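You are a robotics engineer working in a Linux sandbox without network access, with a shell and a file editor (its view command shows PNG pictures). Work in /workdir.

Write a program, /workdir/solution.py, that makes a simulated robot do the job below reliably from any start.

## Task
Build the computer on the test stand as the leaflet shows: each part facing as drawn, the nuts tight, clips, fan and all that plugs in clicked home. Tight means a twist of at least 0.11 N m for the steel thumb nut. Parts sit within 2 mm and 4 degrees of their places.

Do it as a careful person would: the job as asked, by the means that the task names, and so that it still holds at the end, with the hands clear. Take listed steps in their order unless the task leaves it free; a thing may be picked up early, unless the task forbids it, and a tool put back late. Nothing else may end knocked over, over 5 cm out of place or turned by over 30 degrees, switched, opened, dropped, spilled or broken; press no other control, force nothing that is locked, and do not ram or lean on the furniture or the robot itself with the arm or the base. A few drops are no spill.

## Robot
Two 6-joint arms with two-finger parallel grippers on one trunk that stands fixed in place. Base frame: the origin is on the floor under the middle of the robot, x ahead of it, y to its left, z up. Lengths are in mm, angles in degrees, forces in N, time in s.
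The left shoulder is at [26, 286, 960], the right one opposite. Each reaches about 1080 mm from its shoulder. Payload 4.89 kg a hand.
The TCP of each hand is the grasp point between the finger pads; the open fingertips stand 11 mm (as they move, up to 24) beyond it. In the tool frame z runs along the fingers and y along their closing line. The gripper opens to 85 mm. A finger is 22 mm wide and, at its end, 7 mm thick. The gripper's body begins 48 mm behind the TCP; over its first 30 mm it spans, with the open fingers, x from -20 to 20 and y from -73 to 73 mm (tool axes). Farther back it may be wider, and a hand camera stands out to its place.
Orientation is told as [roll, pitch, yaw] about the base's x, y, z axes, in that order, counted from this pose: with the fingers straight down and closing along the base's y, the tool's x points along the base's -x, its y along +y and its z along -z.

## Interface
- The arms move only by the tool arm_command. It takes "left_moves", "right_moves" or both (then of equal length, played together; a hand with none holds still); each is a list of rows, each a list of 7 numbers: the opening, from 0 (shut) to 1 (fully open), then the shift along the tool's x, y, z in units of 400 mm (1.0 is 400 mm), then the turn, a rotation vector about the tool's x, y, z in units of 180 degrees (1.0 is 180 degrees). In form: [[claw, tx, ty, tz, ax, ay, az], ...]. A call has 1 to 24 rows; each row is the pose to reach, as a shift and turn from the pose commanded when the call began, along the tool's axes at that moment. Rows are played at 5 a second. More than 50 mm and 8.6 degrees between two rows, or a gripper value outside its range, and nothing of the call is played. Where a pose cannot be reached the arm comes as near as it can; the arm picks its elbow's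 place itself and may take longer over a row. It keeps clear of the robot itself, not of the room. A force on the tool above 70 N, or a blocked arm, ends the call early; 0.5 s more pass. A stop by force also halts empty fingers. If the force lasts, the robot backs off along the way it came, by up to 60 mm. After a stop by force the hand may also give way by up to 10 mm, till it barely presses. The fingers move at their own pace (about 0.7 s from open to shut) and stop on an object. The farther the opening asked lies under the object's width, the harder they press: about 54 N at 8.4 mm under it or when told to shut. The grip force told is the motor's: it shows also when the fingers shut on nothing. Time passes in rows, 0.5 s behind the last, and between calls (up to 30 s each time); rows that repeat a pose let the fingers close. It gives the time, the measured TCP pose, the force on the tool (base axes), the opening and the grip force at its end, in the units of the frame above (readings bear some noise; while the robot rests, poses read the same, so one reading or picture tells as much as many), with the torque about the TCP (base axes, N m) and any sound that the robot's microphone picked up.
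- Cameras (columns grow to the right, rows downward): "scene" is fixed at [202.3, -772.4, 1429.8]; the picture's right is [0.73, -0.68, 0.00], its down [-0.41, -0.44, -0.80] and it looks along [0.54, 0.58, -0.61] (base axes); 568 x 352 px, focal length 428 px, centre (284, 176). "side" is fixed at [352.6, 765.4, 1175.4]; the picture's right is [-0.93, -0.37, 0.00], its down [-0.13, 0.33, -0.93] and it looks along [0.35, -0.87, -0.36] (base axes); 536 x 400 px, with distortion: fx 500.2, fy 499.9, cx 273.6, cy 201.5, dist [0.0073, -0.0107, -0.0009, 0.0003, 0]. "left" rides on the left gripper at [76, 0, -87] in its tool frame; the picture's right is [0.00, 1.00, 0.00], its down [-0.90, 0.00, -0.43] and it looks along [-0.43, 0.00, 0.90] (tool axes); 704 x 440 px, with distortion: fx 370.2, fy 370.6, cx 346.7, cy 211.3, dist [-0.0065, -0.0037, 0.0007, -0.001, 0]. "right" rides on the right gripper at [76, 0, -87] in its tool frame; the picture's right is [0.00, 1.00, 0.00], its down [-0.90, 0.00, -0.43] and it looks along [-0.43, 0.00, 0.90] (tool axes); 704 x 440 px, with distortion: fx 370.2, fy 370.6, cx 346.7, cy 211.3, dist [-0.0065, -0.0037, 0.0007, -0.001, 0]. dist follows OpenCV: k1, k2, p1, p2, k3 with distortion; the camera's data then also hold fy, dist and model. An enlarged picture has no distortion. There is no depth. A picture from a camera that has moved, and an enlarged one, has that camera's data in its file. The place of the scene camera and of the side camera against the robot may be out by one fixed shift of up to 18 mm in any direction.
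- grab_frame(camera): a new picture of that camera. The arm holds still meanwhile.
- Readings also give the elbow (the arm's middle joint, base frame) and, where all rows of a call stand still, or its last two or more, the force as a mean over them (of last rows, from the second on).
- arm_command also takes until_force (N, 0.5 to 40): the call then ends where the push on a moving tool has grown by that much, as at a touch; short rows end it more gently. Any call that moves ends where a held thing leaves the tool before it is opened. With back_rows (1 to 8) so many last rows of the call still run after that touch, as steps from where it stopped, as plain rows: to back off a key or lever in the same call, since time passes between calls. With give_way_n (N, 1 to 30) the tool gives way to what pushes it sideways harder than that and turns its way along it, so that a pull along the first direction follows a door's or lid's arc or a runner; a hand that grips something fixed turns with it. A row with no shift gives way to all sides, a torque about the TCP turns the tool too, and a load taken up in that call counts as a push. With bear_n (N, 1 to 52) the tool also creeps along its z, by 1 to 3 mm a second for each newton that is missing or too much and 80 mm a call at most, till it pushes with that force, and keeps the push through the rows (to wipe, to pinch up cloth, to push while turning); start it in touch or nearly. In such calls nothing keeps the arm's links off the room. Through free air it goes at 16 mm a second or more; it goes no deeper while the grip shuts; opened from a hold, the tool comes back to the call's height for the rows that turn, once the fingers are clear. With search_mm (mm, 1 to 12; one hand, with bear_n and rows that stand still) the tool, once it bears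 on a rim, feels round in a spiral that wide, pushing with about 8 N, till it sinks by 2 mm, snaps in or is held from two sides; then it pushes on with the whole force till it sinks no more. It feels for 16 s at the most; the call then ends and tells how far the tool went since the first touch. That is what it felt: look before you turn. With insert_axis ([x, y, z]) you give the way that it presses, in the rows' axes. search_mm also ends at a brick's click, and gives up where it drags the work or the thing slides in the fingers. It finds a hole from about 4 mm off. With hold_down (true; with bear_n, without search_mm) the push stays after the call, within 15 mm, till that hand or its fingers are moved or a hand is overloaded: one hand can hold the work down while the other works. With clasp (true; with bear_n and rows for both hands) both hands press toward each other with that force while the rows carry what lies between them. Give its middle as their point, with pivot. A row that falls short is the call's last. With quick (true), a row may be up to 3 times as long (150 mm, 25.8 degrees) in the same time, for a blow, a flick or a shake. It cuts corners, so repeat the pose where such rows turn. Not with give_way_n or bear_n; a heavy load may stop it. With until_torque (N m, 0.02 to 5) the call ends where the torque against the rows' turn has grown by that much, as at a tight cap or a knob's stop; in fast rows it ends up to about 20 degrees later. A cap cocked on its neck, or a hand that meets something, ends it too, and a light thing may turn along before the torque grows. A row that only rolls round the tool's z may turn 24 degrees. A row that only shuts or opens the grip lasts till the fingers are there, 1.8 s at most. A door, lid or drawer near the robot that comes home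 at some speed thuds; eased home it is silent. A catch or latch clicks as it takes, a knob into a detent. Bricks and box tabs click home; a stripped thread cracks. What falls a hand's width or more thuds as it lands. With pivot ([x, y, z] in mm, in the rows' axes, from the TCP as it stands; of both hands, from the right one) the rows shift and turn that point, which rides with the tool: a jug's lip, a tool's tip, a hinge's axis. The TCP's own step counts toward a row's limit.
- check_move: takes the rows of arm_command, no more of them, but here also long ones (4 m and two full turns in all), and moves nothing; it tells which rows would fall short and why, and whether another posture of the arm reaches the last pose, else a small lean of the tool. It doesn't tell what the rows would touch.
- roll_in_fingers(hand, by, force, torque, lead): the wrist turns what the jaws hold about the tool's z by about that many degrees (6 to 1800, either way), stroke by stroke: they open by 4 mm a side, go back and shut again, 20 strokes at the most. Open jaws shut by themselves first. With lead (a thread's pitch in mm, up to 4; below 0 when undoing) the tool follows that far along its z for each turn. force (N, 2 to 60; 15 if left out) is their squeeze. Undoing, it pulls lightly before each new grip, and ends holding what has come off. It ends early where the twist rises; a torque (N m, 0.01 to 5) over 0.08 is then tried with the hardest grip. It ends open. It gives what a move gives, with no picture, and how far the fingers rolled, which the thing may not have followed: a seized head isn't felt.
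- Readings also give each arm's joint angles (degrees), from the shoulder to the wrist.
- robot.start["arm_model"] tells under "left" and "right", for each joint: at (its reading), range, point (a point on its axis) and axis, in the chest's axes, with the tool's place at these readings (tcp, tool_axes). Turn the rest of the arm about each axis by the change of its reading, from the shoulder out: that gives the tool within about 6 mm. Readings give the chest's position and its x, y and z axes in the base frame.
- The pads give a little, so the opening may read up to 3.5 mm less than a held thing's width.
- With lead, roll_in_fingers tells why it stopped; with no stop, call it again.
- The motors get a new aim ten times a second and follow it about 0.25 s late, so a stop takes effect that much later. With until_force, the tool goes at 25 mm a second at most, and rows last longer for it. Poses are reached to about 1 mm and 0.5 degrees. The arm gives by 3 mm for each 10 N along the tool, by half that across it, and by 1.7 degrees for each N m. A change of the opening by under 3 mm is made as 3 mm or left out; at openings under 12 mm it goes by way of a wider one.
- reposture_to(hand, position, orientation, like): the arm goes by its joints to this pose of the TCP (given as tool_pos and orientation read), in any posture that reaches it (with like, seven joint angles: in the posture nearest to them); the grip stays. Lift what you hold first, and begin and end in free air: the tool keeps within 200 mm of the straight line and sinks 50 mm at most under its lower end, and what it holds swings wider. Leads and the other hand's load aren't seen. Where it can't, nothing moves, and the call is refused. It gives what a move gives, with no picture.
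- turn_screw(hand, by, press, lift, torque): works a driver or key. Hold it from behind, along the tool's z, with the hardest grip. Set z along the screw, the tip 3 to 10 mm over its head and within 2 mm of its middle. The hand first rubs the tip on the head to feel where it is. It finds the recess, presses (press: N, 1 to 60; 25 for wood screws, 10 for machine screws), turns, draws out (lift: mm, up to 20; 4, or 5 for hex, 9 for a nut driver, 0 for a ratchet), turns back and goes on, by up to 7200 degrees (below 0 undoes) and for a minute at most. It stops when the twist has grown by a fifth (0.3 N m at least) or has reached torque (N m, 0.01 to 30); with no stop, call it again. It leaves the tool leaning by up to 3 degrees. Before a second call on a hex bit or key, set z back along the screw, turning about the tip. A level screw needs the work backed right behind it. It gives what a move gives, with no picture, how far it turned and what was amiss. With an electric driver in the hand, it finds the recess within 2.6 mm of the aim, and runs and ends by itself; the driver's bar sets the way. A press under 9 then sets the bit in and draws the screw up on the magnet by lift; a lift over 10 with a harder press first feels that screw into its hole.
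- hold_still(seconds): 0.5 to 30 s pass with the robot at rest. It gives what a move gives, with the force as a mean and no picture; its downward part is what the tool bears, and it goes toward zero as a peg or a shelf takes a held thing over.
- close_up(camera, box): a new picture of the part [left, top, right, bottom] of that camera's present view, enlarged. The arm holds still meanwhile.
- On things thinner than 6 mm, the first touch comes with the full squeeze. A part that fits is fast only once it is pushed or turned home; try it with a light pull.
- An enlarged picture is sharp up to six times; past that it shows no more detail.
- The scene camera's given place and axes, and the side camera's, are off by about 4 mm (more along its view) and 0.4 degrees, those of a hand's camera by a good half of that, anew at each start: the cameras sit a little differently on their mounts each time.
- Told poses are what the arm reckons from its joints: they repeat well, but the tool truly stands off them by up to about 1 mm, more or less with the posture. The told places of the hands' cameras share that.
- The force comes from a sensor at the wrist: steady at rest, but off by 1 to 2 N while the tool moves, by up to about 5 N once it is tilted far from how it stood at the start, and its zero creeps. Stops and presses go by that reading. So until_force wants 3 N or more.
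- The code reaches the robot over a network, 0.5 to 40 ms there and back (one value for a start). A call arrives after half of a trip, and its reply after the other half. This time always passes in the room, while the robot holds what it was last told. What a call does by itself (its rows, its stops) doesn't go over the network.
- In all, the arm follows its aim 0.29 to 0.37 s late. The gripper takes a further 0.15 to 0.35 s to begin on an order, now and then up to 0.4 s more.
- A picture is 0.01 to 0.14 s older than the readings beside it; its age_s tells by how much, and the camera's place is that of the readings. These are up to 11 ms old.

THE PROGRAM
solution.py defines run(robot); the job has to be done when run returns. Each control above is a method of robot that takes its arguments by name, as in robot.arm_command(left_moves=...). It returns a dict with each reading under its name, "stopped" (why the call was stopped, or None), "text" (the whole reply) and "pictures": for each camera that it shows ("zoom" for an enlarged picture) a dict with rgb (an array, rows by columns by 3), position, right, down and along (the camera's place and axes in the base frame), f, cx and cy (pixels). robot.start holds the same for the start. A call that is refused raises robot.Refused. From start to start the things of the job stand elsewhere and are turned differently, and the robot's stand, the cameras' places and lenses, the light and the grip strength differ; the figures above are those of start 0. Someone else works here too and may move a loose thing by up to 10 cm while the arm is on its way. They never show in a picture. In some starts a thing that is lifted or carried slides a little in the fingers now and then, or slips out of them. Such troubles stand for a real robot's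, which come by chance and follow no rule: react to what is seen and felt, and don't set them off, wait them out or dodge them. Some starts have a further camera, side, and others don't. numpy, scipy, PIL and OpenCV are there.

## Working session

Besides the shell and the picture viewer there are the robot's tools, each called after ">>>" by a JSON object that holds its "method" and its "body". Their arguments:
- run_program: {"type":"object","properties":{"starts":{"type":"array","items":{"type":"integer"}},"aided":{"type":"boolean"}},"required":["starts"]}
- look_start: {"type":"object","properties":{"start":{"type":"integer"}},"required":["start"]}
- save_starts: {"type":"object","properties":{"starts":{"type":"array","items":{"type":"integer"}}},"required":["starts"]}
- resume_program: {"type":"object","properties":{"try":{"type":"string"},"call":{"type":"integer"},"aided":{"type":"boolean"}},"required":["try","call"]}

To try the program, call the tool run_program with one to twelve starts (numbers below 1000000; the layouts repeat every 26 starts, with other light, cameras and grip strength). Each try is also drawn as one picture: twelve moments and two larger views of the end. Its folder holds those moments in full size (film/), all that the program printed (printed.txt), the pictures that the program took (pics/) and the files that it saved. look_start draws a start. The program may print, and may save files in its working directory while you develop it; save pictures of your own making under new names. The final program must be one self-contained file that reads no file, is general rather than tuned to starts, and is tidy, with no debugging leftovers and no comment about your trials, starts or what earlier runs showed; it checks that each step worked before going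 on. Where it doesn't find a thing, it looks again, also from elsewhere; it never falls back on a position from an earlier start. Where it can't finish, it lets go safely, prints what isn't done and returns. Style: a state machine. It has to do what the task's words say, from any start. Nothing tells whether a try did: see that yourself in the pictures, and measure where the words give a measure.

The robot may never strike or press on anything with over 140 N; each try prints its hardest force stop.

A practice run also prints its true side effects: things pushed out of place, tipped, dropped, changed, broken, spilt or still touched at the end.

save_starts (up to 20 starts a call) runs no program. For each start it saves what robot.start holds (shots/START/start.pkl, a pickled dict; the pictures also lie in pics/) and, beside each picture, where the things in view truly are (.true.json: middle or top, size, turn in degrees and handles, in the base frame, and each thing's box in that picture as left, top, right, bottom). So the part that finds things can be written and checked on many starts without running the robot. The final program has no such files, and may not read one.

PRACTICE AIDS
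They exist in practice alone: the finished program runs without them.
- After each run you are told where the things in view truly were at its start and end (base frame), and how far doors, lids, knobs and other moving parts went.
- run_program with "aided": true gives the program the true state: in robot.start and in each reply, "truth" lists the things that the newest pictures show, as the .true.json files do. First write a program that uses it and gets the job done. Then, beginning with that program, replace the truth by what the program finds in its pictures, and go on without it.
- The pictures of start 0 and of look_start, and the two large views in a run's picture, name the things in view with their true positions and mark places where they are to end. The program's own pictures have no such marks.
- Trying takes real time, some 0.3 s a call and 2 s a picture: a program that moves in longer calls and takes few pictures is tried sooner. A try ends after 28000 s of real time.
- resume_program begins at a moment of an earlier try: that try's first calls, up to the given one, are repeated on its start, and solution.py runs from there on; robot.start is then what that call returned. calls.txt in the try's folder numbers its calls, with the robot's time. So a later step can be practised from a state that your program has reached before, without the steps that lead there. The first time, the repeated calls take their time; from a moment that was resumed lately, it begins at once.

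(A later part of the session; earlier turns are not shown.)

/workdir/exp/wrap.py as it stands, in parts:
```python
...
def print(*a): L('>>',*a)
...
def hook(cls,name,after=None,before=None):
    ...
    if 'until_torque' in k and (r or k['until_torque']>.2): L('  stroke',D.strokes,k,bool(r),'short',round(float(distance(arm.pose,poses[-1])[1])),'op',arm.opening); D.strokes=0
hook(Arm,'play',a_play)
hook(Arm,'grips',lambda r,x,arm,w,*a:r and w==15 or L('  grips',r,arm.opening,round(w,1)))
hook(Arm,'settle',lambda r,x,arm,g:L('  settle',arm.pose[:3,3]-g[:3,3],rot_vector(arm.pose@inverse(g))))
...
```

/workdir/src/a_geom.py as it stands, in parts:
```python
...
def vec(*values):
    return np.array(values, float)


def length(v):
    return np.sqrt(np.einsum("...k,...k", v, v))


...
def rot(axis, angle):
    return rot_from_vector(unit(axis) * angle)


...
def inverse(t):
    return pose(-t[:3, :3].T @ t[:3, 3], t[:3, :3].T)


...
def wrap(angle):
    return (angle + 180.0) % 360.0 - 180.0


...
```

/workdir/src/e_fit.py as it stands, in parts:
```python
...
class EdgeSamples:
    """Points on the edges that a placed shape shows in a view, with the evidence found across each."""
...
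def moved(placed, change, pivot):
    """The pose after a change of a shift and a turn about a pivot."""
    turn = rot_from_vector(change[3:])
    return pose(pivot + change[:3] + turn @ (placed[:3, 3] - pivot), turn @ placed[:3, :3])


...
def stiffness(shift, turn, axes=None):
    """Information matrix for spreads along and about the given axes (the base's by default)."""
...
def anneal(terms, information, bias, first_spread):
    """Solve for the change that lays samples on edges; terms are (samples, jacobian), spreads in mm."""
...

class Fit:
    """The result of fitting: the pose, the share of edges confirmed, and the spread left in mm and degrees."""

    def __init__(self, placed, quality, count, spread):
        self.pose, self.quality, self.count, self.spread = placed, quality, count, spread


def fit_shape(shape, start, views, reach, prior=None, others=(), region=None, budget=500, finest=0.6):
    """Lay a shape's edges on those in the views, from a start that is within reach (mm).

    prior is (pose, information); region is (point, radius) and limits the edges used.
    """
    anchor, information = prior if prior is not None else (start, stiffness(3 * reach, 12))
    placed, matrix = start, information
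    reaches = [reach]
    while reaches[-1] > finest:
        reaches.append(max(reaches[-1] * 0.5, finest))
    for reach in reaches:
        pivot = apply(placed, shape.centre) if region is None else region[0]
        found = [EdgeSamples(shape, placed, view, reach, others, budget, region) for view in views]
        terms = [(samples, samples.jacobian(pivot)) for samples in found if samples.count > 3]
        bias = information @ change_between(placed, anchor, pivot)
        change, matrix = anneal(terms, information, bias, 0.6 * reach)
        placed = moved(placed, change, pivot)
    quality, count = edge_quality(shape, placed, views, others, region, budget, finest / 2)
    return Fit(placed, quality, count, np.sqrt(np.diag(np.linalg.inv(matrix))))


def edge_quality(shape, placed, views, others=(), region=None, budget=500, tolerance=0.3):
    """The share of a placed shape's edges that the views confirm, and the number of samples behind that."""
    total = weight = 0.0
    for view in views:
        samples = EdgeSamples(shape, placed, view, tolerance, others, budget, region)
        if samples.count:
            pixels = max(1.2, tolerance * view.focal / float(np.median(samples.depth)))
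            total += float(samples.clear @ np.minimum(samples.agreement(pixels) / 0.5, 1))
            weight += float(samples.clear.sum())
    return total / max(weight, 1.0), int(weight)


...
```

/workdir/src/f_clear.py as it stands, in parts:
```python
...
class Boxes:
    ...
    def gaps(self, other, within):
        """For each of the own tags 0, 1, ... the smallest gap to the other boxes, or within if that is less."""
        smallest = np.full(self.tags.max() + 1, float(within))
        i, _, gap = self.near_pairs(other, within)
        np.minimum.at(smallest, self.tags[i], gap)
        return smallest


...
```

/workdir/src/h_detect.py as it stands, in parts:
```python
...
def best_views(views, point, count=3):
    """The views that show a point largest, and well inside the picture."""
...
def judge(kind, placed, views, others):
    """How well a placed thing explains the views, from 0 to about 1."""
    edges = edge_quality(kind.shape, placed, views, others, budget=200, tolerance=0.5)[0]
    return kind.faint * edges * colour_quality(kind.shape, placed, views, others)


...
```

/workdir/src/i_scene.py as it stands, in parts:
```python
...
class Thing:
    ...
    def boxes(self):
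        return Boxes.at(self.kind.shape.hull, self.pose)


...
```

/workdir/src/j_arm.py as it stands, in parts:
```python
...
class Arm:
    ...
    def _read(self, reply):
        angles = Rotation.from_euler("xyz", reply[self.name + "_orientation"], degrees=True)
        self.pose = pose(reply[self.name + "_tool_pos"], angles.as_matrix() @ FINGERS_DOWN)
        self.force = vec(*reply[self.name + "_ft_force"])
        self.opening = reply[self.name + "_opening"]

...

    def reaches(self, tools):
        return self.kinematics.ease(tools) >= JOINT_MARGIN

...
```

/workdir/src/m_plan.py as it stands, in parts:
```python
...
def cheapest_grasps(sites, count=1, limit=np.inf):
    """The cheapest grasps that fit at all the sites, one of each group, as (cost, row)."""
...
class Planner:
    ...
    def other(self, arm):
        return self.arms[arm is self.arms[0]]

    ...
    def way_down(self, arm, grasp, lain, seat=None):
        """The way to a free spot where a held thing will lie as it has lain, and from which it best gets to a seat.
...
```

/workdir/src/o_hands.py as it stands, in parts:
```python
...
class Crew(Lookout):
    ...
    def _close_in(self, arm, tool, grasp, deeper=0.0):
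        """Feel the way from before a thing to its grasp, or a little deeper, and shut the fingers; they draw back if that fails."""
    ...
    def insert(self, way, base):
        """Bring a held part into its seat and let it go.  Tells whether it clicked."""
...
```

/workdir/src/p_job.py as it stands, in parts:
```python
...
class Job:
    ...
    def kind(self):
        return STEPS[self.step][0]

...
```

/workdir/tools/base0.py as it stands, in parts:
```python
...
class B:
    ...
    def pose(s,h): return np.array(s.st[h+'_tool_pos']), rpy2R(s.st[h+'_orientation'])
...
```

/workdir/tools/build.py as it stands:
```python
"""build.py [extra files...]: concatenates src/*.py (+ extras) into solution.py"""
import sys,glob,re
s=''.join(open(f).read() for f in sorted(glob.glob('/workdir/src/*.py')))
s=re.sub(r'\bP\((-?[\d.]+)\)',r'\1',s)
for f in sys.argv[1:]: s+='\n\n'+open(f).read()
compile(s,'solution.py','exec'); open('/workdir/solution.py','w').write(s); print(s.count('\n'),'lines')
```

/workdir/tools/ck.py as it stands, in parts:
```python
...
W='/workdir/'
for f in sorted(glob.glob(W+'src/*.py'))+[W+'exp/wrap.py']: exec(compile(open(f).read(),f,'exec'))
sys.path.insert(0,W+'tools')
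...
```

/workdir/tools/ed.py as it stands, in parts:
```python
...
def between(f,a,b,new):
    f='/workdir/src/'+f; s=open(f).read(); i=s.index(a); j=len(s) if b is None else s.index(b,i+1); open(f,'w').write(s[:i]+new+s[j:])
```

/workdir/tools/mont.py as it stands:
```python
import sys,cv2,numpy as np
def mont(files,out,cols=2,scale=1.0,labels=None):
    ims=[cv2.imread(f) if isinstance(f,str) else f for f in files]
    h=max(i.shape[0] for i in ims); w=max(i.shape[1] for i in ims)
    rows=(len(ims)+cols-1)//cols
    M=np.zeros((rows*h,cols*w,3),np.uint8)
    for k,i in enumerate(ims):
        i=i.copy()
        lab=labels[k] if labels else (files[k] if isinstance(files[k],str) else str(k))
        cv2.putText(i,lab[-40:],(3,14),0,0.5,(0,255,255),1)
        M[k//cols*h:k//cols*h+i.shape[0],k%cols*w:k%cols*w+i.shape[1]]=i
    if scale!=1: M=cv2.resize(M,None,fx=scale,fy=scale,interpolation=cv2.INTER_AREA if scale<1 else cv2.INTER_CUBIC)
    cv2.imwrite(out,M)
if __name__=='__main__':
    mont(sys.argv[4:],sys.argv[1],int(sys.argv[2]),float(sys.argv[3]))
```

```bash
cd /workdir; grep -n -E '\.edge\b|\.spread\b|\.count\b|edge_quality|Fit\(' src/*.py | cut -c1-190; sed -n 128,140p src/e_fit.py; awk 'length($0)>140 {print FILENAME": "FNR": "$0}' src/*.py; sed -n 1,140p src/i_scene.py
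```

```text
src/e_fit.py:127:        self.count = len(self.points)
src/e_fit.py:128:        if self.count:
src/e_fit.py:151:        self.edge, self.share = edges[which[keep]], share[keep]
src/e_fit.py:164:        slack = 0.4 + 5 * gap * self.depth / self.view.focal + 2.5 * bodies[0][0].edge_smooth[self.edge]
src/e_fit.py:249:            weight = sureness / pixels ** 2 * min(1.0, 60.0 / samples.count)
src/e_fit.py:260:        self.pose, self.quality, self.count, self.spread = placed, quality, count, spread
src/e_fit.py:276:        terms = [(samples, samples.jacobian(pivot)) for samples in found if samples.count > 3]
src/e_fit.py:280:    quality, count = edge_quality(shape, placed, views, others, region, budget, finest / 2)
src/e_fit.py:281:    return Fit(placed, quality, count, np.sqrt(np.diag(np.linalg.inv(matrix))))
src/e_fit.py:284:def edge_quality(shape, placed, views, others=(), region=None, budget=500, tolerance=0.3):
src/e_fit.py:289:        if samples.count:
src/g_kinds.py:140:        self.name, self.shape, self.grips, self.count, self.turns = name, shape, grips, count, turns
src/h_detect.py:145:                    found[kind] += [(*match, view) for match in top.matches(template_of(kind, tuple(up)), 3 * kind.count)]
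src/h_detect.py:181:    edges = edge_quality(kind.shape, placed, views, others, budget=200, tolerance=0.5)[0]
src/i_scene.py:69:        return kind.count - sum(thing.score >= score for thing in self.of_kind(kind))
src/i_scene.py:268:        edges = kind.faint * edge_quality(kind.shape, placed, views, others, budget=200, tolerance=0.5)[0]
src/l_calib.py:20:            if samples.count > 3:
src/m_plan.py:31:        self.finger_gap, self.body_gap, self.spread = (-0.4, 1.0, 7.0) if tight else (0.6, 4.0, 13.0)
src/m_plan.py:58:            body = Boxes.joined([Boxes.at(body_spans(min(width + self.spread, FULL_OPENING)), tools)] + [
src/o_hands.py:148:        if fit.count > 25 and judge(kind, fit.pose, views, others) < 0.45 * trust * min(thing.score, 0.8):
        if self.count:
            self._measure(int(min(24, max(4, reach * pixels_per_mm / self.stride))))

    def _place(self, shape, placed, budget, region):
        view = self.view
        eye = apply(inverse(placed), view.position)
        facing = np.einsum("efk,ek->ef", shape.edge_normals, eye - shape.edge_ends.mean(1)) > 0
        edges = np.flatnonzero(np.where(shape.edge_smooth, facing[:, 0] != facing[:, 1], facing.any(1)))
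        ends = apply(placed, shape.edge_ends[edges])
        pixels, _ = view.project(ends)
        lengths = np.minimum(np.linalg.norm(pixels[:, 1] - pixels[:, 0], axis=1), 4000)
        bounds = np.r_[0, np.cumsum(lengths)]
        marks = np.arange(1.0, bounds[-1], 3.0)
src/h_detect.py: 233:     fits = [fit_shape(kind.shape, start, views, 2.5, (start, stiffness((8, 8, 0.8), (0.5, 0.5, 10))), others, budget=250) for start in starts]
src/i_scene.py: 155:         costs = 80 / np.maximum(rooms, 1) + length(places - self.stand.pose[:3, 3]) / 200 + 20 * (length((places - thing.centre)[:, :2]) < 50)
src/i_scene.py: 187:             raised = [(view, apply(board.pose, 2 * EZ), radius) for view, middle, reach in sights if length(middle - board.centre) < reach + radius]
src/i_scene.py: 260:             starts += [spun(kind, best[1], rot(axis, lean)) for axis in (EX, EY, EZ) for lean in (18, -18) if abs(best[1][2, :3] @ axis) < 0.8]
src/m_plan.py: 158:         return next((way for way in sorted(ways, key=lambda way: way.cost) if self.way_down(way.arm, way.grasp, way.tool @ way.grasp.hold)), None)
src/m_plan.py: 221:                 sites = [Site(arm, tips, shifted(frame, share * stroke)[None], obstacles, foot[2], 0, 25, True) for share in (0, 0.33, 0.67, 1)]
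src/m_plan.py: 262:         return cheapest(Way(cost, arm, shifted(site.tool(0), -grasp.thing.kind.drop * EZ), grasp, True) for cost, _ in cheapest_grasps([site]))
src/n_crew.py: 151:             if other.loose and not other.exact and other.boxes().gaps(thing.boxes(), 22)[0] < 22 and len(best_views(views, other.centre)) > 1:


# ----------------------------------------------------------------------------
# The scene: what is where.
# ----------------------------------------------------------------------------

# Boxes in the stand's frame: the benches, the wall, the leaflet's prop, and the neighbours' work on either side.
KEEP_OUT = [((-2000, 2000), (-262, 600), (-740, 0)), ((-2000, 2000), (322, 600), (0, 1200)),
            ((-215, 205), (160, 330), (0, 55)), ((-215, 205), (215, 330), (0, 150)),
            ((-1200, -535), (-230, 330), (0, 55)), ((-1200, -600), (120, 330), (0, 280)),
            ((-1250, -690), (-190, 330), (0, 420)), ((575, 1200), (-330, 100), (0, 45))]
BENCH_AREA = ((-530, 580), (-275, 300))
FREE_BENCH = ((-452, 462), (-240, 280), (0, 0))
SPOT_YAWS = 12
USUAL_BENCH_HEIGHT = 740.0
CERTAIN, SURE, LIKELY, POSSIBLE = 0.75, 0.42, 0.28, 0.2
# The share of its edges that close views confirm of a thing that is really there.
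CRISP = 0.46


class Thing:
    """A thing that was found; seat is its place once it is fitted, and stuck tells that no hand got at it."""

    def __init__(self, kind, placed, score=1.0):
        self.kind, self.pose, self.score = kind, placed, score
        self.seat, self.held, self.exact, self.stuck = None, False, False, False
        self.failed_grasps = []

    @property
    def centre(self):
        return apply(self.pose, self.kind.shape.centre)

    @property
    def body(self):
        return self.kind.shape, self.pose

    @property
    def loose(self):
        return bool(self.kind.grips) and self.seat is None and not self.held

    @property
    def movable(self):
        return self.loose and not self.stuck

    def boxes(self):
        return Boxes.at(self.kind.shape.hull, self.pose)


class Scene:
    """All that is known to be on the bench or in a hand, and the places at which a sighting proved false."""

    def __init__(self, stand):
        self.stand, self.leaflet = Thing(STAND, stand), Thing(LEAFLET, stand @ LEAFLET_BY_STAND)
        self.things = [self.stand, self.leaflet]
        self.false_sightings = []

    @property
    def level(self):
        return self.stand.pose[2, 3]

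    def local(self, points):
        return apply(inverse(self.stand.pose), points)

    def of_kind(self, kind):
        return [thing for thing in self.things if thing.kind is kind]

    def missing(self, kind, score=0.0):
        """How many of a kind are not known with at least that score."""
        return kind.count - sum(thing.score >= score for thing in self.of_kind(kind))

    def near(self, point, gap, but=None):
        """The things, not in a hand, that may come within a gap of a point."""
        return [thing for thing in self.things
                if thing is not but and not thing.held and length(thing.centre - point) < gap + thing.kind.shape.radius]

    def obstacles(self, but=()):
        return Boxes.joined([Boxes.at(KEEP_OUT, self.stand.pose)] + [t.boxes() for t in self.things if t not in but and not t.held])

    def occluders(self, kind, placed, but=None):
        return [thing.body for thing in self.near(apply(placed, kind.shape.centre), kind.shape.radius + 15, but)]

    def plausible(self, kind, placed, but=None):
        """Whether a pose is on the bench or on something, and sunk neither into it nor into another thing."""
        centre = apply(placed, kind.shape.centre)
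        lowest = apply(placed, kind.shape.vertices)[:, 2].min() - self.level
        if not (self.on_bench(centre) and -5 < lowest < 85):
            return False
        near = self.near(centre, kind.shape.radius + 10, but)
        boxes = Boxes.at(kind.shape.hull, placed, 0)
        if lowest > 23 and all(thing is self.leaflet or boxes.gaps(thing.boxes(), 9)[0] >= 9 for thing in near):
            return False
        on_leaflet = apply(inverse(self.leaflet.pose), centre)
        if abs(on_leaflet[0]) < 205 and on_leaflet[2] < 1:
            return False
        points = apply(placed, kind.shape.inside) + 2.5 * EZ * bool(kind.grips)
        rivals = [thing for thing in near if kind in FIXTURES or thing.kind not in FIXTURES + [PEDESTAL]]
        return all(thing.kind.shape.holds(apply(inverse(thing.pose), points)).mean() < 0.15 for thing in rivals)

    def loose_in(self, boxes, but=None):
        """The loose things that reach into boxes, the highest first."""
        return sorted((thing for thing in self.things if thing.movable and thing is not but and thing.boxes().gaps(boxes, 1)[0] < 0),
                      key=lambda thing: -thing.centre[2])

    def lying_on(self, thing):
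        """The loose thing that would be lifted along with this one, if any."""
        def overlap(lifted, still):
            return -Boxes.at(lifted.kind.shape.hull, shifted(lifted.pose, EZ * vec(4, 9, 16)[:, None]), 0).gaps(still.boxes(), 1)[0]

        near = [other for other in self.near(thing.centre, thing.kind.shape.radius, thing) if other.movable]
        return next((other for other in near if overlap(thing, other) > max(1.5, overlap(other, thing) + 0.5)), None)

    def free_spots(self, thing, up, shoulders):
        """Poses, in rounds of SPOT_YAWS, in which a thing can lie with a direction of its own up, and their costs.

        Spots cost more where only one arm reaches them, and near the bench's edge for what may roll.
        """
        attitude = thing.kind.shape.resting(up)
        places, costs = self._places_on_rest(thing) if thing.kind is BOARD else self._free_places(thing, attitude)
        costs += sum(np.maximum(length((places - shoulder)[:, :2]) - 860, 0) / 12 for shoulder in shoulders)
        if thing.kind.turns == ROUND and abs(up[2]) < 0.5:
            costs += np.maximum(FREE_BENCH[1][0] + 50 - self.local(places)[:, 1], 0) / 8
        best = []
        for k in np.argsort(costs)[:np.isfinite(costs).sum()]:
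            if len(best) < 50 and np.sum(length(places[best] - places[k]) < 70) < (50 if thing.kind is BOARD else 8):
                best.append(k)
        spots = pose(places[best, None], self.stand.pose[:3, :3] @ yaws(SPOT_YAWS)) @ attitude
        spots, costs = spots.reshape(-1, 4, 4), np.repeat(costs[best], SPOT_YAWS)
        if thing.kind is BOARD:
            around = [Boxes.at(KEEP_OUT[1:], self.stand.pose)] + [t.boxes() for t in self.things if t.kind not in (BOARD, REST)]
            gaps = Boxes.at(BOARD.shape.hull[:2], spots).gaps(Boxes.joined(around), 6)
            costs += np.where(gaps > 1, 6 / np.maximum(gaps, 1), np.inf)
        return spots, costs

    def _places_on_rest(self, board):
        """Points on the board's rest, which is under where the board has lain unless it was seen, and their costs."""
        middle = next((rest.centre for rest in self.of_kind(REST)), board.centre)
        shifts = np.array([(x, y, 0) for x in range(-45, 46, 15) for y in range(-45, 46, 15)])
        return middle * (1, 1, 0) + (self.level + REST.shape.high[2]) * EZ + shifts, length(shifts) / 25

    def _free_places(self, thing, attitude):
```

```bash
cd /workdir; grep -n -E 'fit_shape|\bfits?\b' src/*.py | cut -c1-220; grep -n 'anneal(' src/*.py; sed -n 232,254p src/e_fit.py; sed -n 226,240p src/h_detect.py; sed -n 150,157p src/i_scene.py; sed -n 182,190p src/i_scene.py; sed -n 254,263p src/i_scene.py
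```

```text
src/e_fit.py:263:def fit_shape(shape, start, views, reach, prior=None, others=(), region=None, budget=500, finest=0.6):
src/h_detect.py:202:    """The poses that a fit may have just missed: levelled, and shifted by one fin."""
src/h_detect.py:217:        return rated(fit_shape(kind.shape, placed, views, within, prior, others, budget=budget, finest=finest).pose)
src/h_detect.py:231:    """The best fit, as (score, pose), of a thing that stands upright on a level; fins alone allow several fits."""
src/h_detect.py:233:    fits = [fit_shape(kind.shape, start, views, 2.5, (start, stiffness((8, 8, 0.8), (0.5, 0.5, 10))), others, budget=250) for start in starts]
src/h_detect.py:234:    return max(((judge(kind, fit.pose, views, others), fit.pose) for fit in fits), key=lambda result: result[0])
src/i_scene.py:298:        self.leaflet.pose = fit_shape(LEAFLET.shape, start, views, 16, prior, budget=100, finest=2).pose
src/i_scene.py:307:        placed = fit_shape(STAND.shape, start, chosen, 16, (start, stiffness(30, (0.3, 0.3, 10))), budget=200, finest=3).pose
src/m_plan.py:54:        fits = narrow > self.finger_gap
src/m_plan.py:55:        if fits.any():
src/m_plan.py:56:            tools, narrow = tools[fits], narrow[fits]
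src/m_plan.py:62:            costs[fits] = np.where(body > self.body_gap, cramped + 12 / np.maximum(body, 1), np.inf)
src/m_plan.py:70:    """The cheapest grasps that fit at all the sites, one of each group, as (cost, row)."""
src/m_plan.py:304:        """The other hand's way to take over what the giver holds, to fit it or to give it back in a better grasp.
src/m_plan.py:334:        """Grasps that fit at a seat, as (cost, tool in the thing's frame, width), the cheapest first."""
src/n_crew.py:111:            rough = fit_shape(STAND.shape, stand.pose, views, 30, finest=4).pose
src/n_crew.py:159:        seen = fit_shape(base.kind.shape, base.pose, [view], 3, (base.pose, stiffness(1.5, 0.4)), others, (point, radius)).pose
src/o_hands.py:147:        fit = fit_shape(kind.shape, placed, views, 2.5, (placed, stiffness(0.8, 0.8)), others)
src/o_hands.py:148:        if fit.count > 25 and judge(kind, fit.pose, views, others) < 0.45 * trust * min(thing.score, 0.8):
src/o_hands.py:150:        self._close_in(arm, fit.pose @ inverse(grasp.hold), grasp, deeper)
src/o_hands.py:151:        arm.grasp, thing.held, thing.pose = grasp, True, fit.pose
src/o_hands.py:205:            placed = fit_shape(kind.shape, start, views, reach, (start, stiffness(shift, turn, tool)), others, budget=350).pose
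src/o_hands.py:226:        placed = fit_shape(shape, placed, views[:1], 2, (placed, stiffness(0.8, 0.5))).pose
src/o_hands.py:304:        placed = fit_shape(kind.shape, seat, views, 5, prior, others).pose
src/e_fit.py:240:def anneal(terms, information, bias, first_spread):
src/e_fit.py:278:        change, matrix = anneal(terms, information, bias, 0.6 * reach)
src/l_calib.py:26:        change, _ = anneal(terms, np.diag(loose ** -2.0), bias, 0.6 * reach)
    """Information matrix for spreads along and about the given axes (the base's by default)."""
    axes = np.eye(3) if axes is None else axes[:3, :3]
    matrix = np.zeros((6, 6))
    for block, spread in ((slice(0, 3), shift), (slice(3, 6), turn)):
        matrix[block, block] = axes @ np.diag(np.broadcast_to(np.asarray(spread, float), 3) ** -2.0) @ axes.T
    return matrix


def anneal(terms, information, bias, first_spread):
    """Solve for the change that lays samples on edges; terms are (samples, jacobian), spreads in mm."""
    change = np.zeros(len(bias))
    matrix = information
    for spread in np.geomspace(first_spread, first_spread / 3.5, 6):
        matrix, target = information.copy(), bias.copy()
        for samples, jacobian in terms:
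            pixels = max(spread * samples.view.focal / float(np.median(samples.depth)), 0.9 * samples.stride)
            found, sureness = samples.pull(jacobian @ change, pixels)
            weight = sureness / pixels ** 2 * min(1.0, 60.0 / samples.count)
            matrix += jacobian.T @ (jacobian * weight[:, None])
            target += jacobian.T @ (weight * found)
        change = np.linalg.solve(matrix, target)
    return change, matrix

        best = best_of([best] + [fitted(placed, 2.5) for placed in near_misses(kind, best[1]) * thorough])
    return best


def fit_flat(kind, placed, level, views, others):
    """The best fit, as (score, pose), of a thing that stands upright on a level; fins alone allow several fits."""
    starts = [shifted(start, (level - start[2, 3]) * EZ) for start in near_misses(kind, placed)]
    fits = [fit_shape(kind.shape, start, views, 2.5, (start, stiffness((8, 8, 0.8), (0.5, 0.5, 10))), others, budget=250) for start in starts]
    return max(((judge(kind, fit.pose, views, others), fit.pose) for fit in fits), key=lambda result: result[0])


def nut_way_round(placed, axis):
    """A nut's pose with its top toward an axis: its two faces look alike."""
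    return placed if placed[:3, 2] @ axis >= 0 else spun(NUT, placed, rot(EY, 180))

                around.append(Boxes.at(ground.kind.shape.spans[1:], ground.pose))
            if not ground or 1.6 * radius + 12 < min(np.ptp(xs), np.ptp(ys)):
                places.append(grid)
                rooms.append(Boxes.at([((0, 0), (0, 0), (-top, 60))], pose(grid)).gaps(Boxes.joined(around), radius + 32) - radius)
        places, rooms = np.concatenate(places), np.concatenate(rooms)
        costs = 80 / np.maximum(rooms, 1) + length(places - self.stand.pose[:3, 3]) / 200 + 20 * (length((places - thing.centre)[:, :2]) < 50)
        return places, np.where(rooms > 3, costs, np.inf)

    def _candidates(self, kinds, sights, all_ups):
        """Template matches on the bench and, for what may have fallen, on the mainboard."""
        found = candidates(kinds, sights, all_ups, self.shows)
        for board in self.of_kind(BOARD) * all_ups:
            radius = BOARD.shape.radius
            raised = [(view, apply(board.pose, 2 * EZ), radius) for view, middle, reach in sights if length(middle - board.centre) < reach + radius]
            on_board = candidates([kind for kind in kinds if kind in PARTS[1:]], raised, True,
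                                  lambda view, points: np.all(np.abs(apply(inverse(board.pose), points)) < BOARD.shape.high + 5, -1))
            found = {kind: matches + on_board.get(kind, []) for kind, matches in found.items()}
        if best[0] < 0.55:
            ground = thing.centre * (1, 1, 0) + EZ * max(apply(thing.pose, kind.shape.vertices)[:, 2].min(), self.level)
            matches = candidates([kind], [(view, ground, 12 + 0.5 * kind.shape.radius) for view in views], True)[kind]
            starts = [start for _, start, _ in matches[:4]] + [shifted(thing.pose, rise * EZ) for rise in (7, -7)]
            starts += look_alikes(kind, best[1])
            starts += [shifted(best[1], way * (2 + 2 * kind.cell) * axis) for axis in best[1][:3, :3].T for way in (1, -1)]
            starts += [spun(kind, best[1], rot(axis, lean)) for axis in (EX, EY, EZ) for lean in (18, -18) if abs(best[1][2, :3] @ axis) < 0.8]
            tries = [fitted(start, 2.5 * kind.cell + 2, False) for start in starts]
            for _, start in sorted(tries, key=lambda result: -result[0])[:2]:
                best = max(best, fitted(start, 2, True), key=lambda result: result[0])
```

```bash
cd /workdir; export OMP_NUM_THREADS=1; python - <<'E'
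import sys,re; sys.path.insert(0,'tools'); from ed import *
between('e_fit.py','class Fit:','def fit_shape','')
sub('e_fit.py','''from a start that is within reach (mm).

''','''from a start that is within reach (mm).  Gives its pose.

''')
sub('e_fit.py','''    placed, matrix = start, information
    reaches = [reach]
''','''    placed, reaches = start, [reach]
''')
sub('e_fit.py','''        change, matrix = anneal(terms, information, bias, 0.6 * reach)
        placed = moved(placed, change, pivot)
    quality, count = edge_quality(shape, placed, views, others, region, budget, finest / 2)
    return Fit(placed, quality, count, np.sqrt(np.diag(np.linalg.inv(matrix))))
''','''        placed = moved(placed, anneal(terms, information, bias, 0.6 * reach), pivot)
    return placed
''')
sub('e_fit.py','''def edge_quality(shape, placed, views, others=(), region=None, budget=500, tolerance=0.3):''','''def edge_quality(shape, placed, views, others, budget=500, tolerance=0.3):''')
sub('e_fit.py','''EdgeSamples(shape, placed, view, tolerance, others, budget, region)''','''EdgeSamples(shape, placed, view, tolerance, others, budget)''')
sub('e_fit.py','''    matrix = information
    for spread''','''    for spread''')
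sub('e_fit.py','    return change, matrix\n','    return change\n')
sub('e_fit.py','self.edge, self.share = edges[which[keep]], share[keep]','self.edge = edges[which[keep]]')
sub('l_calib.py','change, _ = anneal','change = anneal')
sub('h_detect.py','''    fits = [fit_shape(kind.shape, start, views, 2.5, (start, stiffness((8, 8, 0.8), (0.5, 0.5, 10))), others, budget=250) for start in starts]
    return max(((judge(kind, fit.pose, views, others), fit.pose) for fit in fits), key=lambda result: result[0])''','''    upright = stiffness((8, 8, 0.8), (0.5, 0.5, 10))
    fits = [fit_shape(kind.shape, start, views, 2.5, (start, upright), others, budget=250) for start in starts]
    return max(((judge(kind, fit, views, others), fit) for fit in fits), key=lambda result: result[0])''')
sub('o_hands.py','''        fit = fit_shape(kind.shape, placed, views, 2.5, (placed, stiffness(0.8, 0.8)), others)
        if fit.count > 25 and judge(kind, fit.pose, views, others) < 0.45 * trust * min(thing.score, 0.8):''','''        placed = fit_shape(kind.shape, placed, views, 2.5, (placed, stiffness(0.8, 0.8)), others)
        in_sight = edge_quality(kind.shape, placed, views, others)[1] > 25
        if in_sight and judge(kind, placed, views, others) < 0.45 * trust * min(thing.score, 0.8):''')
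sub('o_hands.py','self._close_in(arm, fit.pose @ inverse(grasp.hold), grasp, deeper)','self._close_in(arm, placed @ inverse(grasp.hold), grasp, deeper)')
sub('o_hands.py','grasp, True, fit.pose','grasp, True, placed')
import glob
for f in glob.glob('src/*.py'):
    L=open(f).read().split('\n')
    for k,l in enumerate(L):
        if 'fit_shape(' in l and 'def ' not in l:
            m=re.sub(r'\)\.pose(\)?)$',r')\1',l)
            if m!=l: print(f,m.strip()); L[k]=m
    open(f,'w').write('\n'.join(L))
between('j_arm.py','    def reaches(self, tools):','    def boxes(self','')
sub('j_arm.py','''        self.force = vec(*reply[self.name + "_ft_force"])\n''','')
sub('i_scene.py','''        costs = 80 / np.maximum(rooms, 1) + length(places - self.stand.pose[:3, 3]) / 200 + 20 * (length((places - thing.centre)[:, :2]) < 50)
''','''        where_it_lay = length((places - thing.centre)[:, :2]) < 50
        costs = 80 / np.maximum(rooms, 1) + length(places - self.stand.pose[:3, 3]) / 200 + 20 * where_it_lay
''')
sub('i_scene.py','''radius) for view, middle, reach in sights if length(middle''','''radius)
                      for view, middle, reach in sights if length(middle''')
sub('i_scene.py','''rot(axis, lean)) for axis in (EX, EY, EZ) for lean in (18, -18) if''','''rot(axis, lean))
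                       for axis in (EX, EY, EZ) for lean in (18, -18) if''')
sub('m_plan.py','''        return next((way for way in sorted(ways, key=lambda way: way.cost) if self.way_down(''','''        ways.sort(key=lambda way: way.cost)
        return next((way for way in ways if self.way_down(''')
sub('m_plan.py','''foot[2], 0, 25, True) for share in (0, 0.33, 0.67, 1)]''','''foot[2], 0, 25, True)
                         for share in (0, 0.33, 0.67, 1)]''')
sub('m_plan.py','''grasp, True) for cost, _ in cheapest_grasps([site]))''','''grasp, True)
                        for cost, _ in cheapest_grasps([site]))''')
sub('n_crew.py','''            if other.loose and not other.exact and other.boxes().gaps(thing.boxes(), 22)[0] < 22 and len(best_views(views, other.centre)) > 1:
''','''            beside = other.loose and not other.exact and other.boxes().gaps(thing.boxes(), 22)[0] < 22
            if beside and len(best_views(views, other.centre)) > 1:
''')
s=open('exp/wrap.py').read()
s=s.replace("hook(Arm,'play',a_play)","hook(Arm,'play',a_play)\nhook(Arm,'_read',lambda r,x,arm,reply:setattr(arm,'force',vec(*reply[arm.name+'_ft_force'])))")
open('exp/wrap.py','w').write(s)
E
grep -n 'fit_shape(' src/*.py | grep '\.pose\b' | cut -c1-200; cat tools/ck.py; diff -r old/src_ctx19a src | grep -c '^[<>]'
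```

```text
src/i_scene.py self.leaflet.pose = fit_shape(LEAFLET.shape, start, views, 16, prior, budget=100, finest=2)
src/i_scene.py placed = fit_shape(STAND.shape, start, chosen, 16, (start, stiffness(30, (0.3, 0.3, 10))), budget=200, finest=3)
src/o_hands.py placed = fit_shape(kind.shape, start, views, reach, (start, stiffness(shift, turn, tool)), others, budget=350)
src/o_hands.py placed = fit_shape(shape, placed, views[:1], 2, (placed, stiffness(0.8, 0.5)))
src/o_hands.py placed = fit_shape(kind.shape, seat, views, 5, prior, others)
src/h_detect.py return rated(fit_shape(kind.shape, placed, views, within, prior, others, budget=budget, finest=finest))
src/n_crew.py rough = fit_shape(STAND.shape, stand.pose, views, 30, finest=4)
src/n_crew.py seen = fit_shape(base.kind.shape, base.pose, [view], 3, (base.pose, stiffness(1.5, 0.4)), others, (point, radius))
src/i_scene.py:301:        self.leaflet.pose = fit_shape(LEAFLET.shape, start, views, 16, prior, budget=100, finest=2)
src/n_crew.py:111:            rough = fit_shape(STAND.shape, stand.pose, views, 30, finest=4)
src/n_crew.py:160:        seen = fit_shape(base.kind.shape, base.pose, [view], 3, (base.pose, stiffness(1.5, 0.4)), others, (point, radius))
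"""loads the current sources + wrap; ck(run,call) gives the job at the last checkpoint <= call with a replaying robot"""
import glob,re,sys,os,pickle
W='/workdir/'
for f in sorted(glob.glob(W+'src/*.py'))+[W+'exp/wrap.py']: exec(compile(open(f).read(),f,'exec'))
sys.path.insert(0,W+'tools')
from mont import mont
print=builtins.print
def rundir(run): return W+'runs/'+run if '_' in str(run) else sorted(glob.glob(W+f'runs/*_start{run}'))[-1]
class Replay:
    class Refused(Exception): pass
    def __init__(s,d,n):
        s.R=[]
        for name in sorted(glob.glob(d+'/replies*.pkl')):
            f=open(name,'rb')
            try:
                while 1:
                    r=pickle.load(f)
                    if r[0]>n or (r[0]<0 and s.R): s.R.append(r)
            except (EOFError,pickle.UnpicklingError): pass
        if os.path.exists(d+'/start.pkl'): s.start=pickle.load(open(d+'/start.pkl','rb'))
    def __getattr__(s,name):
        def call(**k):
            if not s.R or s.R[0][1]!=name: L('replay ends at',name); raise Halt()
            n,_,r=s.R.pop(0)
            if n<0: raise s.Refused(r)
            D.n=n; D.truth=r.get('truth',D.truth); D.t=r.get('t',D.t)
            return dict(r,pictures={c:dict(p,rgb=cv2.imdecode(p['rgb'],1)) for c,p in r['pictures'].items()})
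        return call
def ck(run,call=10**6,name=''):
    d=rundir(run); D.out='/tmp'; F=[f for f in sorted(glob.glob(d+f'/ck/*{name}.pkl')) if int(os.path.basename(f)[:4])<=call]
    if not F:
        D.job=Job(Replay(d,0)); D.n=0; return D.job,State.CALIBRATE
    F=sorted(F,key=os.path.getmtime); n=int(os.path.basename(F[-1])[:4]); job,name,D.n=loader(F[-1],Replay(d,n)); D.job=job
    return job,State[name.upper()]
def replay(run,call,until,name=''):
    job,st=ck(run,call,name); D.stop_call=until
    try: job.run(st)
    except Halt: pass
    return job
if sys.argv[0].endswith('ck.py'): replay(sys.argv[1],int(sys.argv[2]),int(sys.argv[3]))
84
```

```bash
cd /workdir; export OMP_NUM_THREADS=1; (time python tools/ck.py 050_start82 0 5000 > /tmp/re82.txt) 2>&1 | tail -5; f(){ sed -E 's/cpu=[0-9]+//; s/ [0-9.]+s$//' $1 | grep -v -E 'TXT|STOP'; }; wc -l /tmp/re82.txt runs/050_start82/log.txt; diff <(f /tmp/re82.txt) <(f runs/050_start82/log.txt) | head -12 | cut -c1-200; tail -3 /tmp/re82.txt
```

```text
AttributeError: 'EdgeSamples' object has no attribute 'share'

real	0m0.719s
user	0m0.565s
sys	0m0.134s
    1 /tmp/re82.txt
  686 runs/050_start82/log.txt
  687 total
1a2,667
> [27]   calib left 3 [ 2.3  0.1 -3.8][ 0.1  0.1 -0.2] stand [ 864.8 -118.6  739.8][  0.    0.  -89.9] gain [120. 125. 136.]
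> [39]   calib right 3 [-0.6 -1.7 -2.1][-0.3 -0.  -0. ] stand [ 865.7 -119.   741.3][  0.1   0.  -90. ] gain [122. 122. 128.]
> [39]   stand [ 865.3 -118.8  740.6][  0.   0. -90.] leaflet [  1.4 125.6   1.6][59.1 -0.5 -0.6]
> [39] SURVEY  step 0 t=66  
> [81]   discovered [('mainboard', 0.49, [-275, 20, 29]), ('rack', 0.71, [276, -7, 8]), ('block', 0.81, [-285, -160, 6]), ('graphics card', 0.72, [301, 175, 8]), ('network card', 0.72, [452, -163, 3])
> [81]   discovered [] missing []
> [81]   discovered [] missing []
> [81] CHOOSE  step 0 t=143  
> [81] LOCATE thumb nut step 0 t=143  
> [85]   relocate thumb nut True 0.70 [-4.7  7.5  5.8][-0.7  0.7 94.4] moved [ 0.3 -0.1 -1.6] err 
> [85]   way_aside r9/t1/w16 in part [-0.   0.  27.1][180.   0. 180.]
[0] CALIBRATE  step 0 t=0 cpu=0 
```

```bash
cd /workdir; grep -n 'share\|getattr\|setattr' src/e_fit.py | head -20; sed -n 156,172p src/e_fit.py; grep -n 'getattr\|setattr' src/*.py
```

```text
142:        share = (marks - bounds[which]) / lengths[which]
144:        points = ends[which, 0] + share[:, None] * tangents
173:        for name in ("edge", "share", "points", "pixels", "depth", "across"):
174:            setattr(self, name, getattr(self, name)[keep])
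274:    """The share of a placed shape's edges that the views confirm, and the number of samples behind that."""

    def _keep_visible(self, bodies):
        count = len(self.points)
        gap = 1.5 * self.stride
        sides = np.vstack([self.pixels - gap * self.across, self.pixels + gap * self.across])
        depth, owner, colour, normal = trace(bodies, self.view, sides)
        expected = expected_features(colour, normal).reshape(2, count, -1)
        depth, owner, normal = depth.reshape(2, count), owner.reshape(2, count), normal.reshape(2, count, 3)
        slack = 0.4 + 5 * gap * self.depth / self.view.focal + 2.5 * bodies[0][0].edge_smooth[self.edge]
        behind = np.minimum(depth - self.depth, 1e3)
        keep = (behind.min(0) > -slack) & ((np.abs(behind) < slack) & (owner == 0)).any(0)
        known = owner >= 0
        change = np.linalg.norm((expected[0] - expected[1])[:, :3], axis=1)
        crease = np.sum(normal[0] * normal[1], axis=1) < 0.9
        keep &= ~known.all(0) | (change > 0.08) | crease | (behind.max(0) > 2 * slack + 1)
        self.clear = np.where(known.all(0), np.clip(change / 0.35, 0.25, 1.0), 1.0)[keep]
        self.expected, self.known = expected[:, keep], known[:, keep]
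src/e_fit.py:174:            setattr(self, name, getattr(self, name)[keep])
src/f_clear.py:25:        return Boxes(*(np.concatenate([getattr(g, name) for g in groups]) for name in ("centres", "axes", "halves", "tags")))
src/p_job.py:52:                state = getattr(self, state.name.lower())()
```

```bash
cd /workdir; export OMP_NUM_THREADS=1; sed -i 's/for name in ("edge", "share", "points"/for name in ("edge", "points"/' src/e_fit.py; (time python tools/ck.py 050_start82 0 5000 > /tmp/re82.txt) 2>&1 | tail -5; f(){ sed -E 's/cpu=[0-9]+//; s/ [0-9.]+s$//' $1 | grep -v -E 'TXT|STOP'; }; wc -l /tmp/re82.txt runs/050_start82/log.txt; diff <(f /tmp/re82.txt) <(f runs/050_start82/log.txt) | head -12 | cut -c1-200; tail -3 /tmp/re82.txt
```

```text
real	0m54.598s
user	0m53.780s
sys	0m0.734s
  674 /tmp/re82.txt
  686 runs/050_start82/log.txt
 1360 total
104c104
< mainboard fitted
---
> [197] >> mainboard fitted
141c141
< thumb nut fitted
---
> [262] >> thumb nut fitted
172c172
< thumb nut fitted
---
> [426] >> thumb nut fitted
coin cell fitted
[1085] CHOOSE  step 19 t=2504 cpu=54 
[1085] FINISH  step 19 t=2504 cpu=54 
```

```bash
cd /workdir; export OMP_NUM_THREADS=1; f(){ sed -E 's/cpu=[0-9]+//; s/ [0-9.]+s$//; s/^\[[0-9]+\] >> //' $1 | grep -v -E 'TXT|STOP'; }; diff <(f /tmp/re82.txt) <(f runs/050_start82/log.txt) | head; python tools/build.py; awk 'length($0)>140' solution.py | wc -l; cp solution.py old/clean_ctx19a.py; df -h /workdir | tail -1; du -sh runs; tail -5 solution.py
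```

```text
3354 lines
0
/dev/vda        252G   11G   71G  14% /
7.8G	runs
        return State.DONE


def run(robot):
    Job(robot).run()
```

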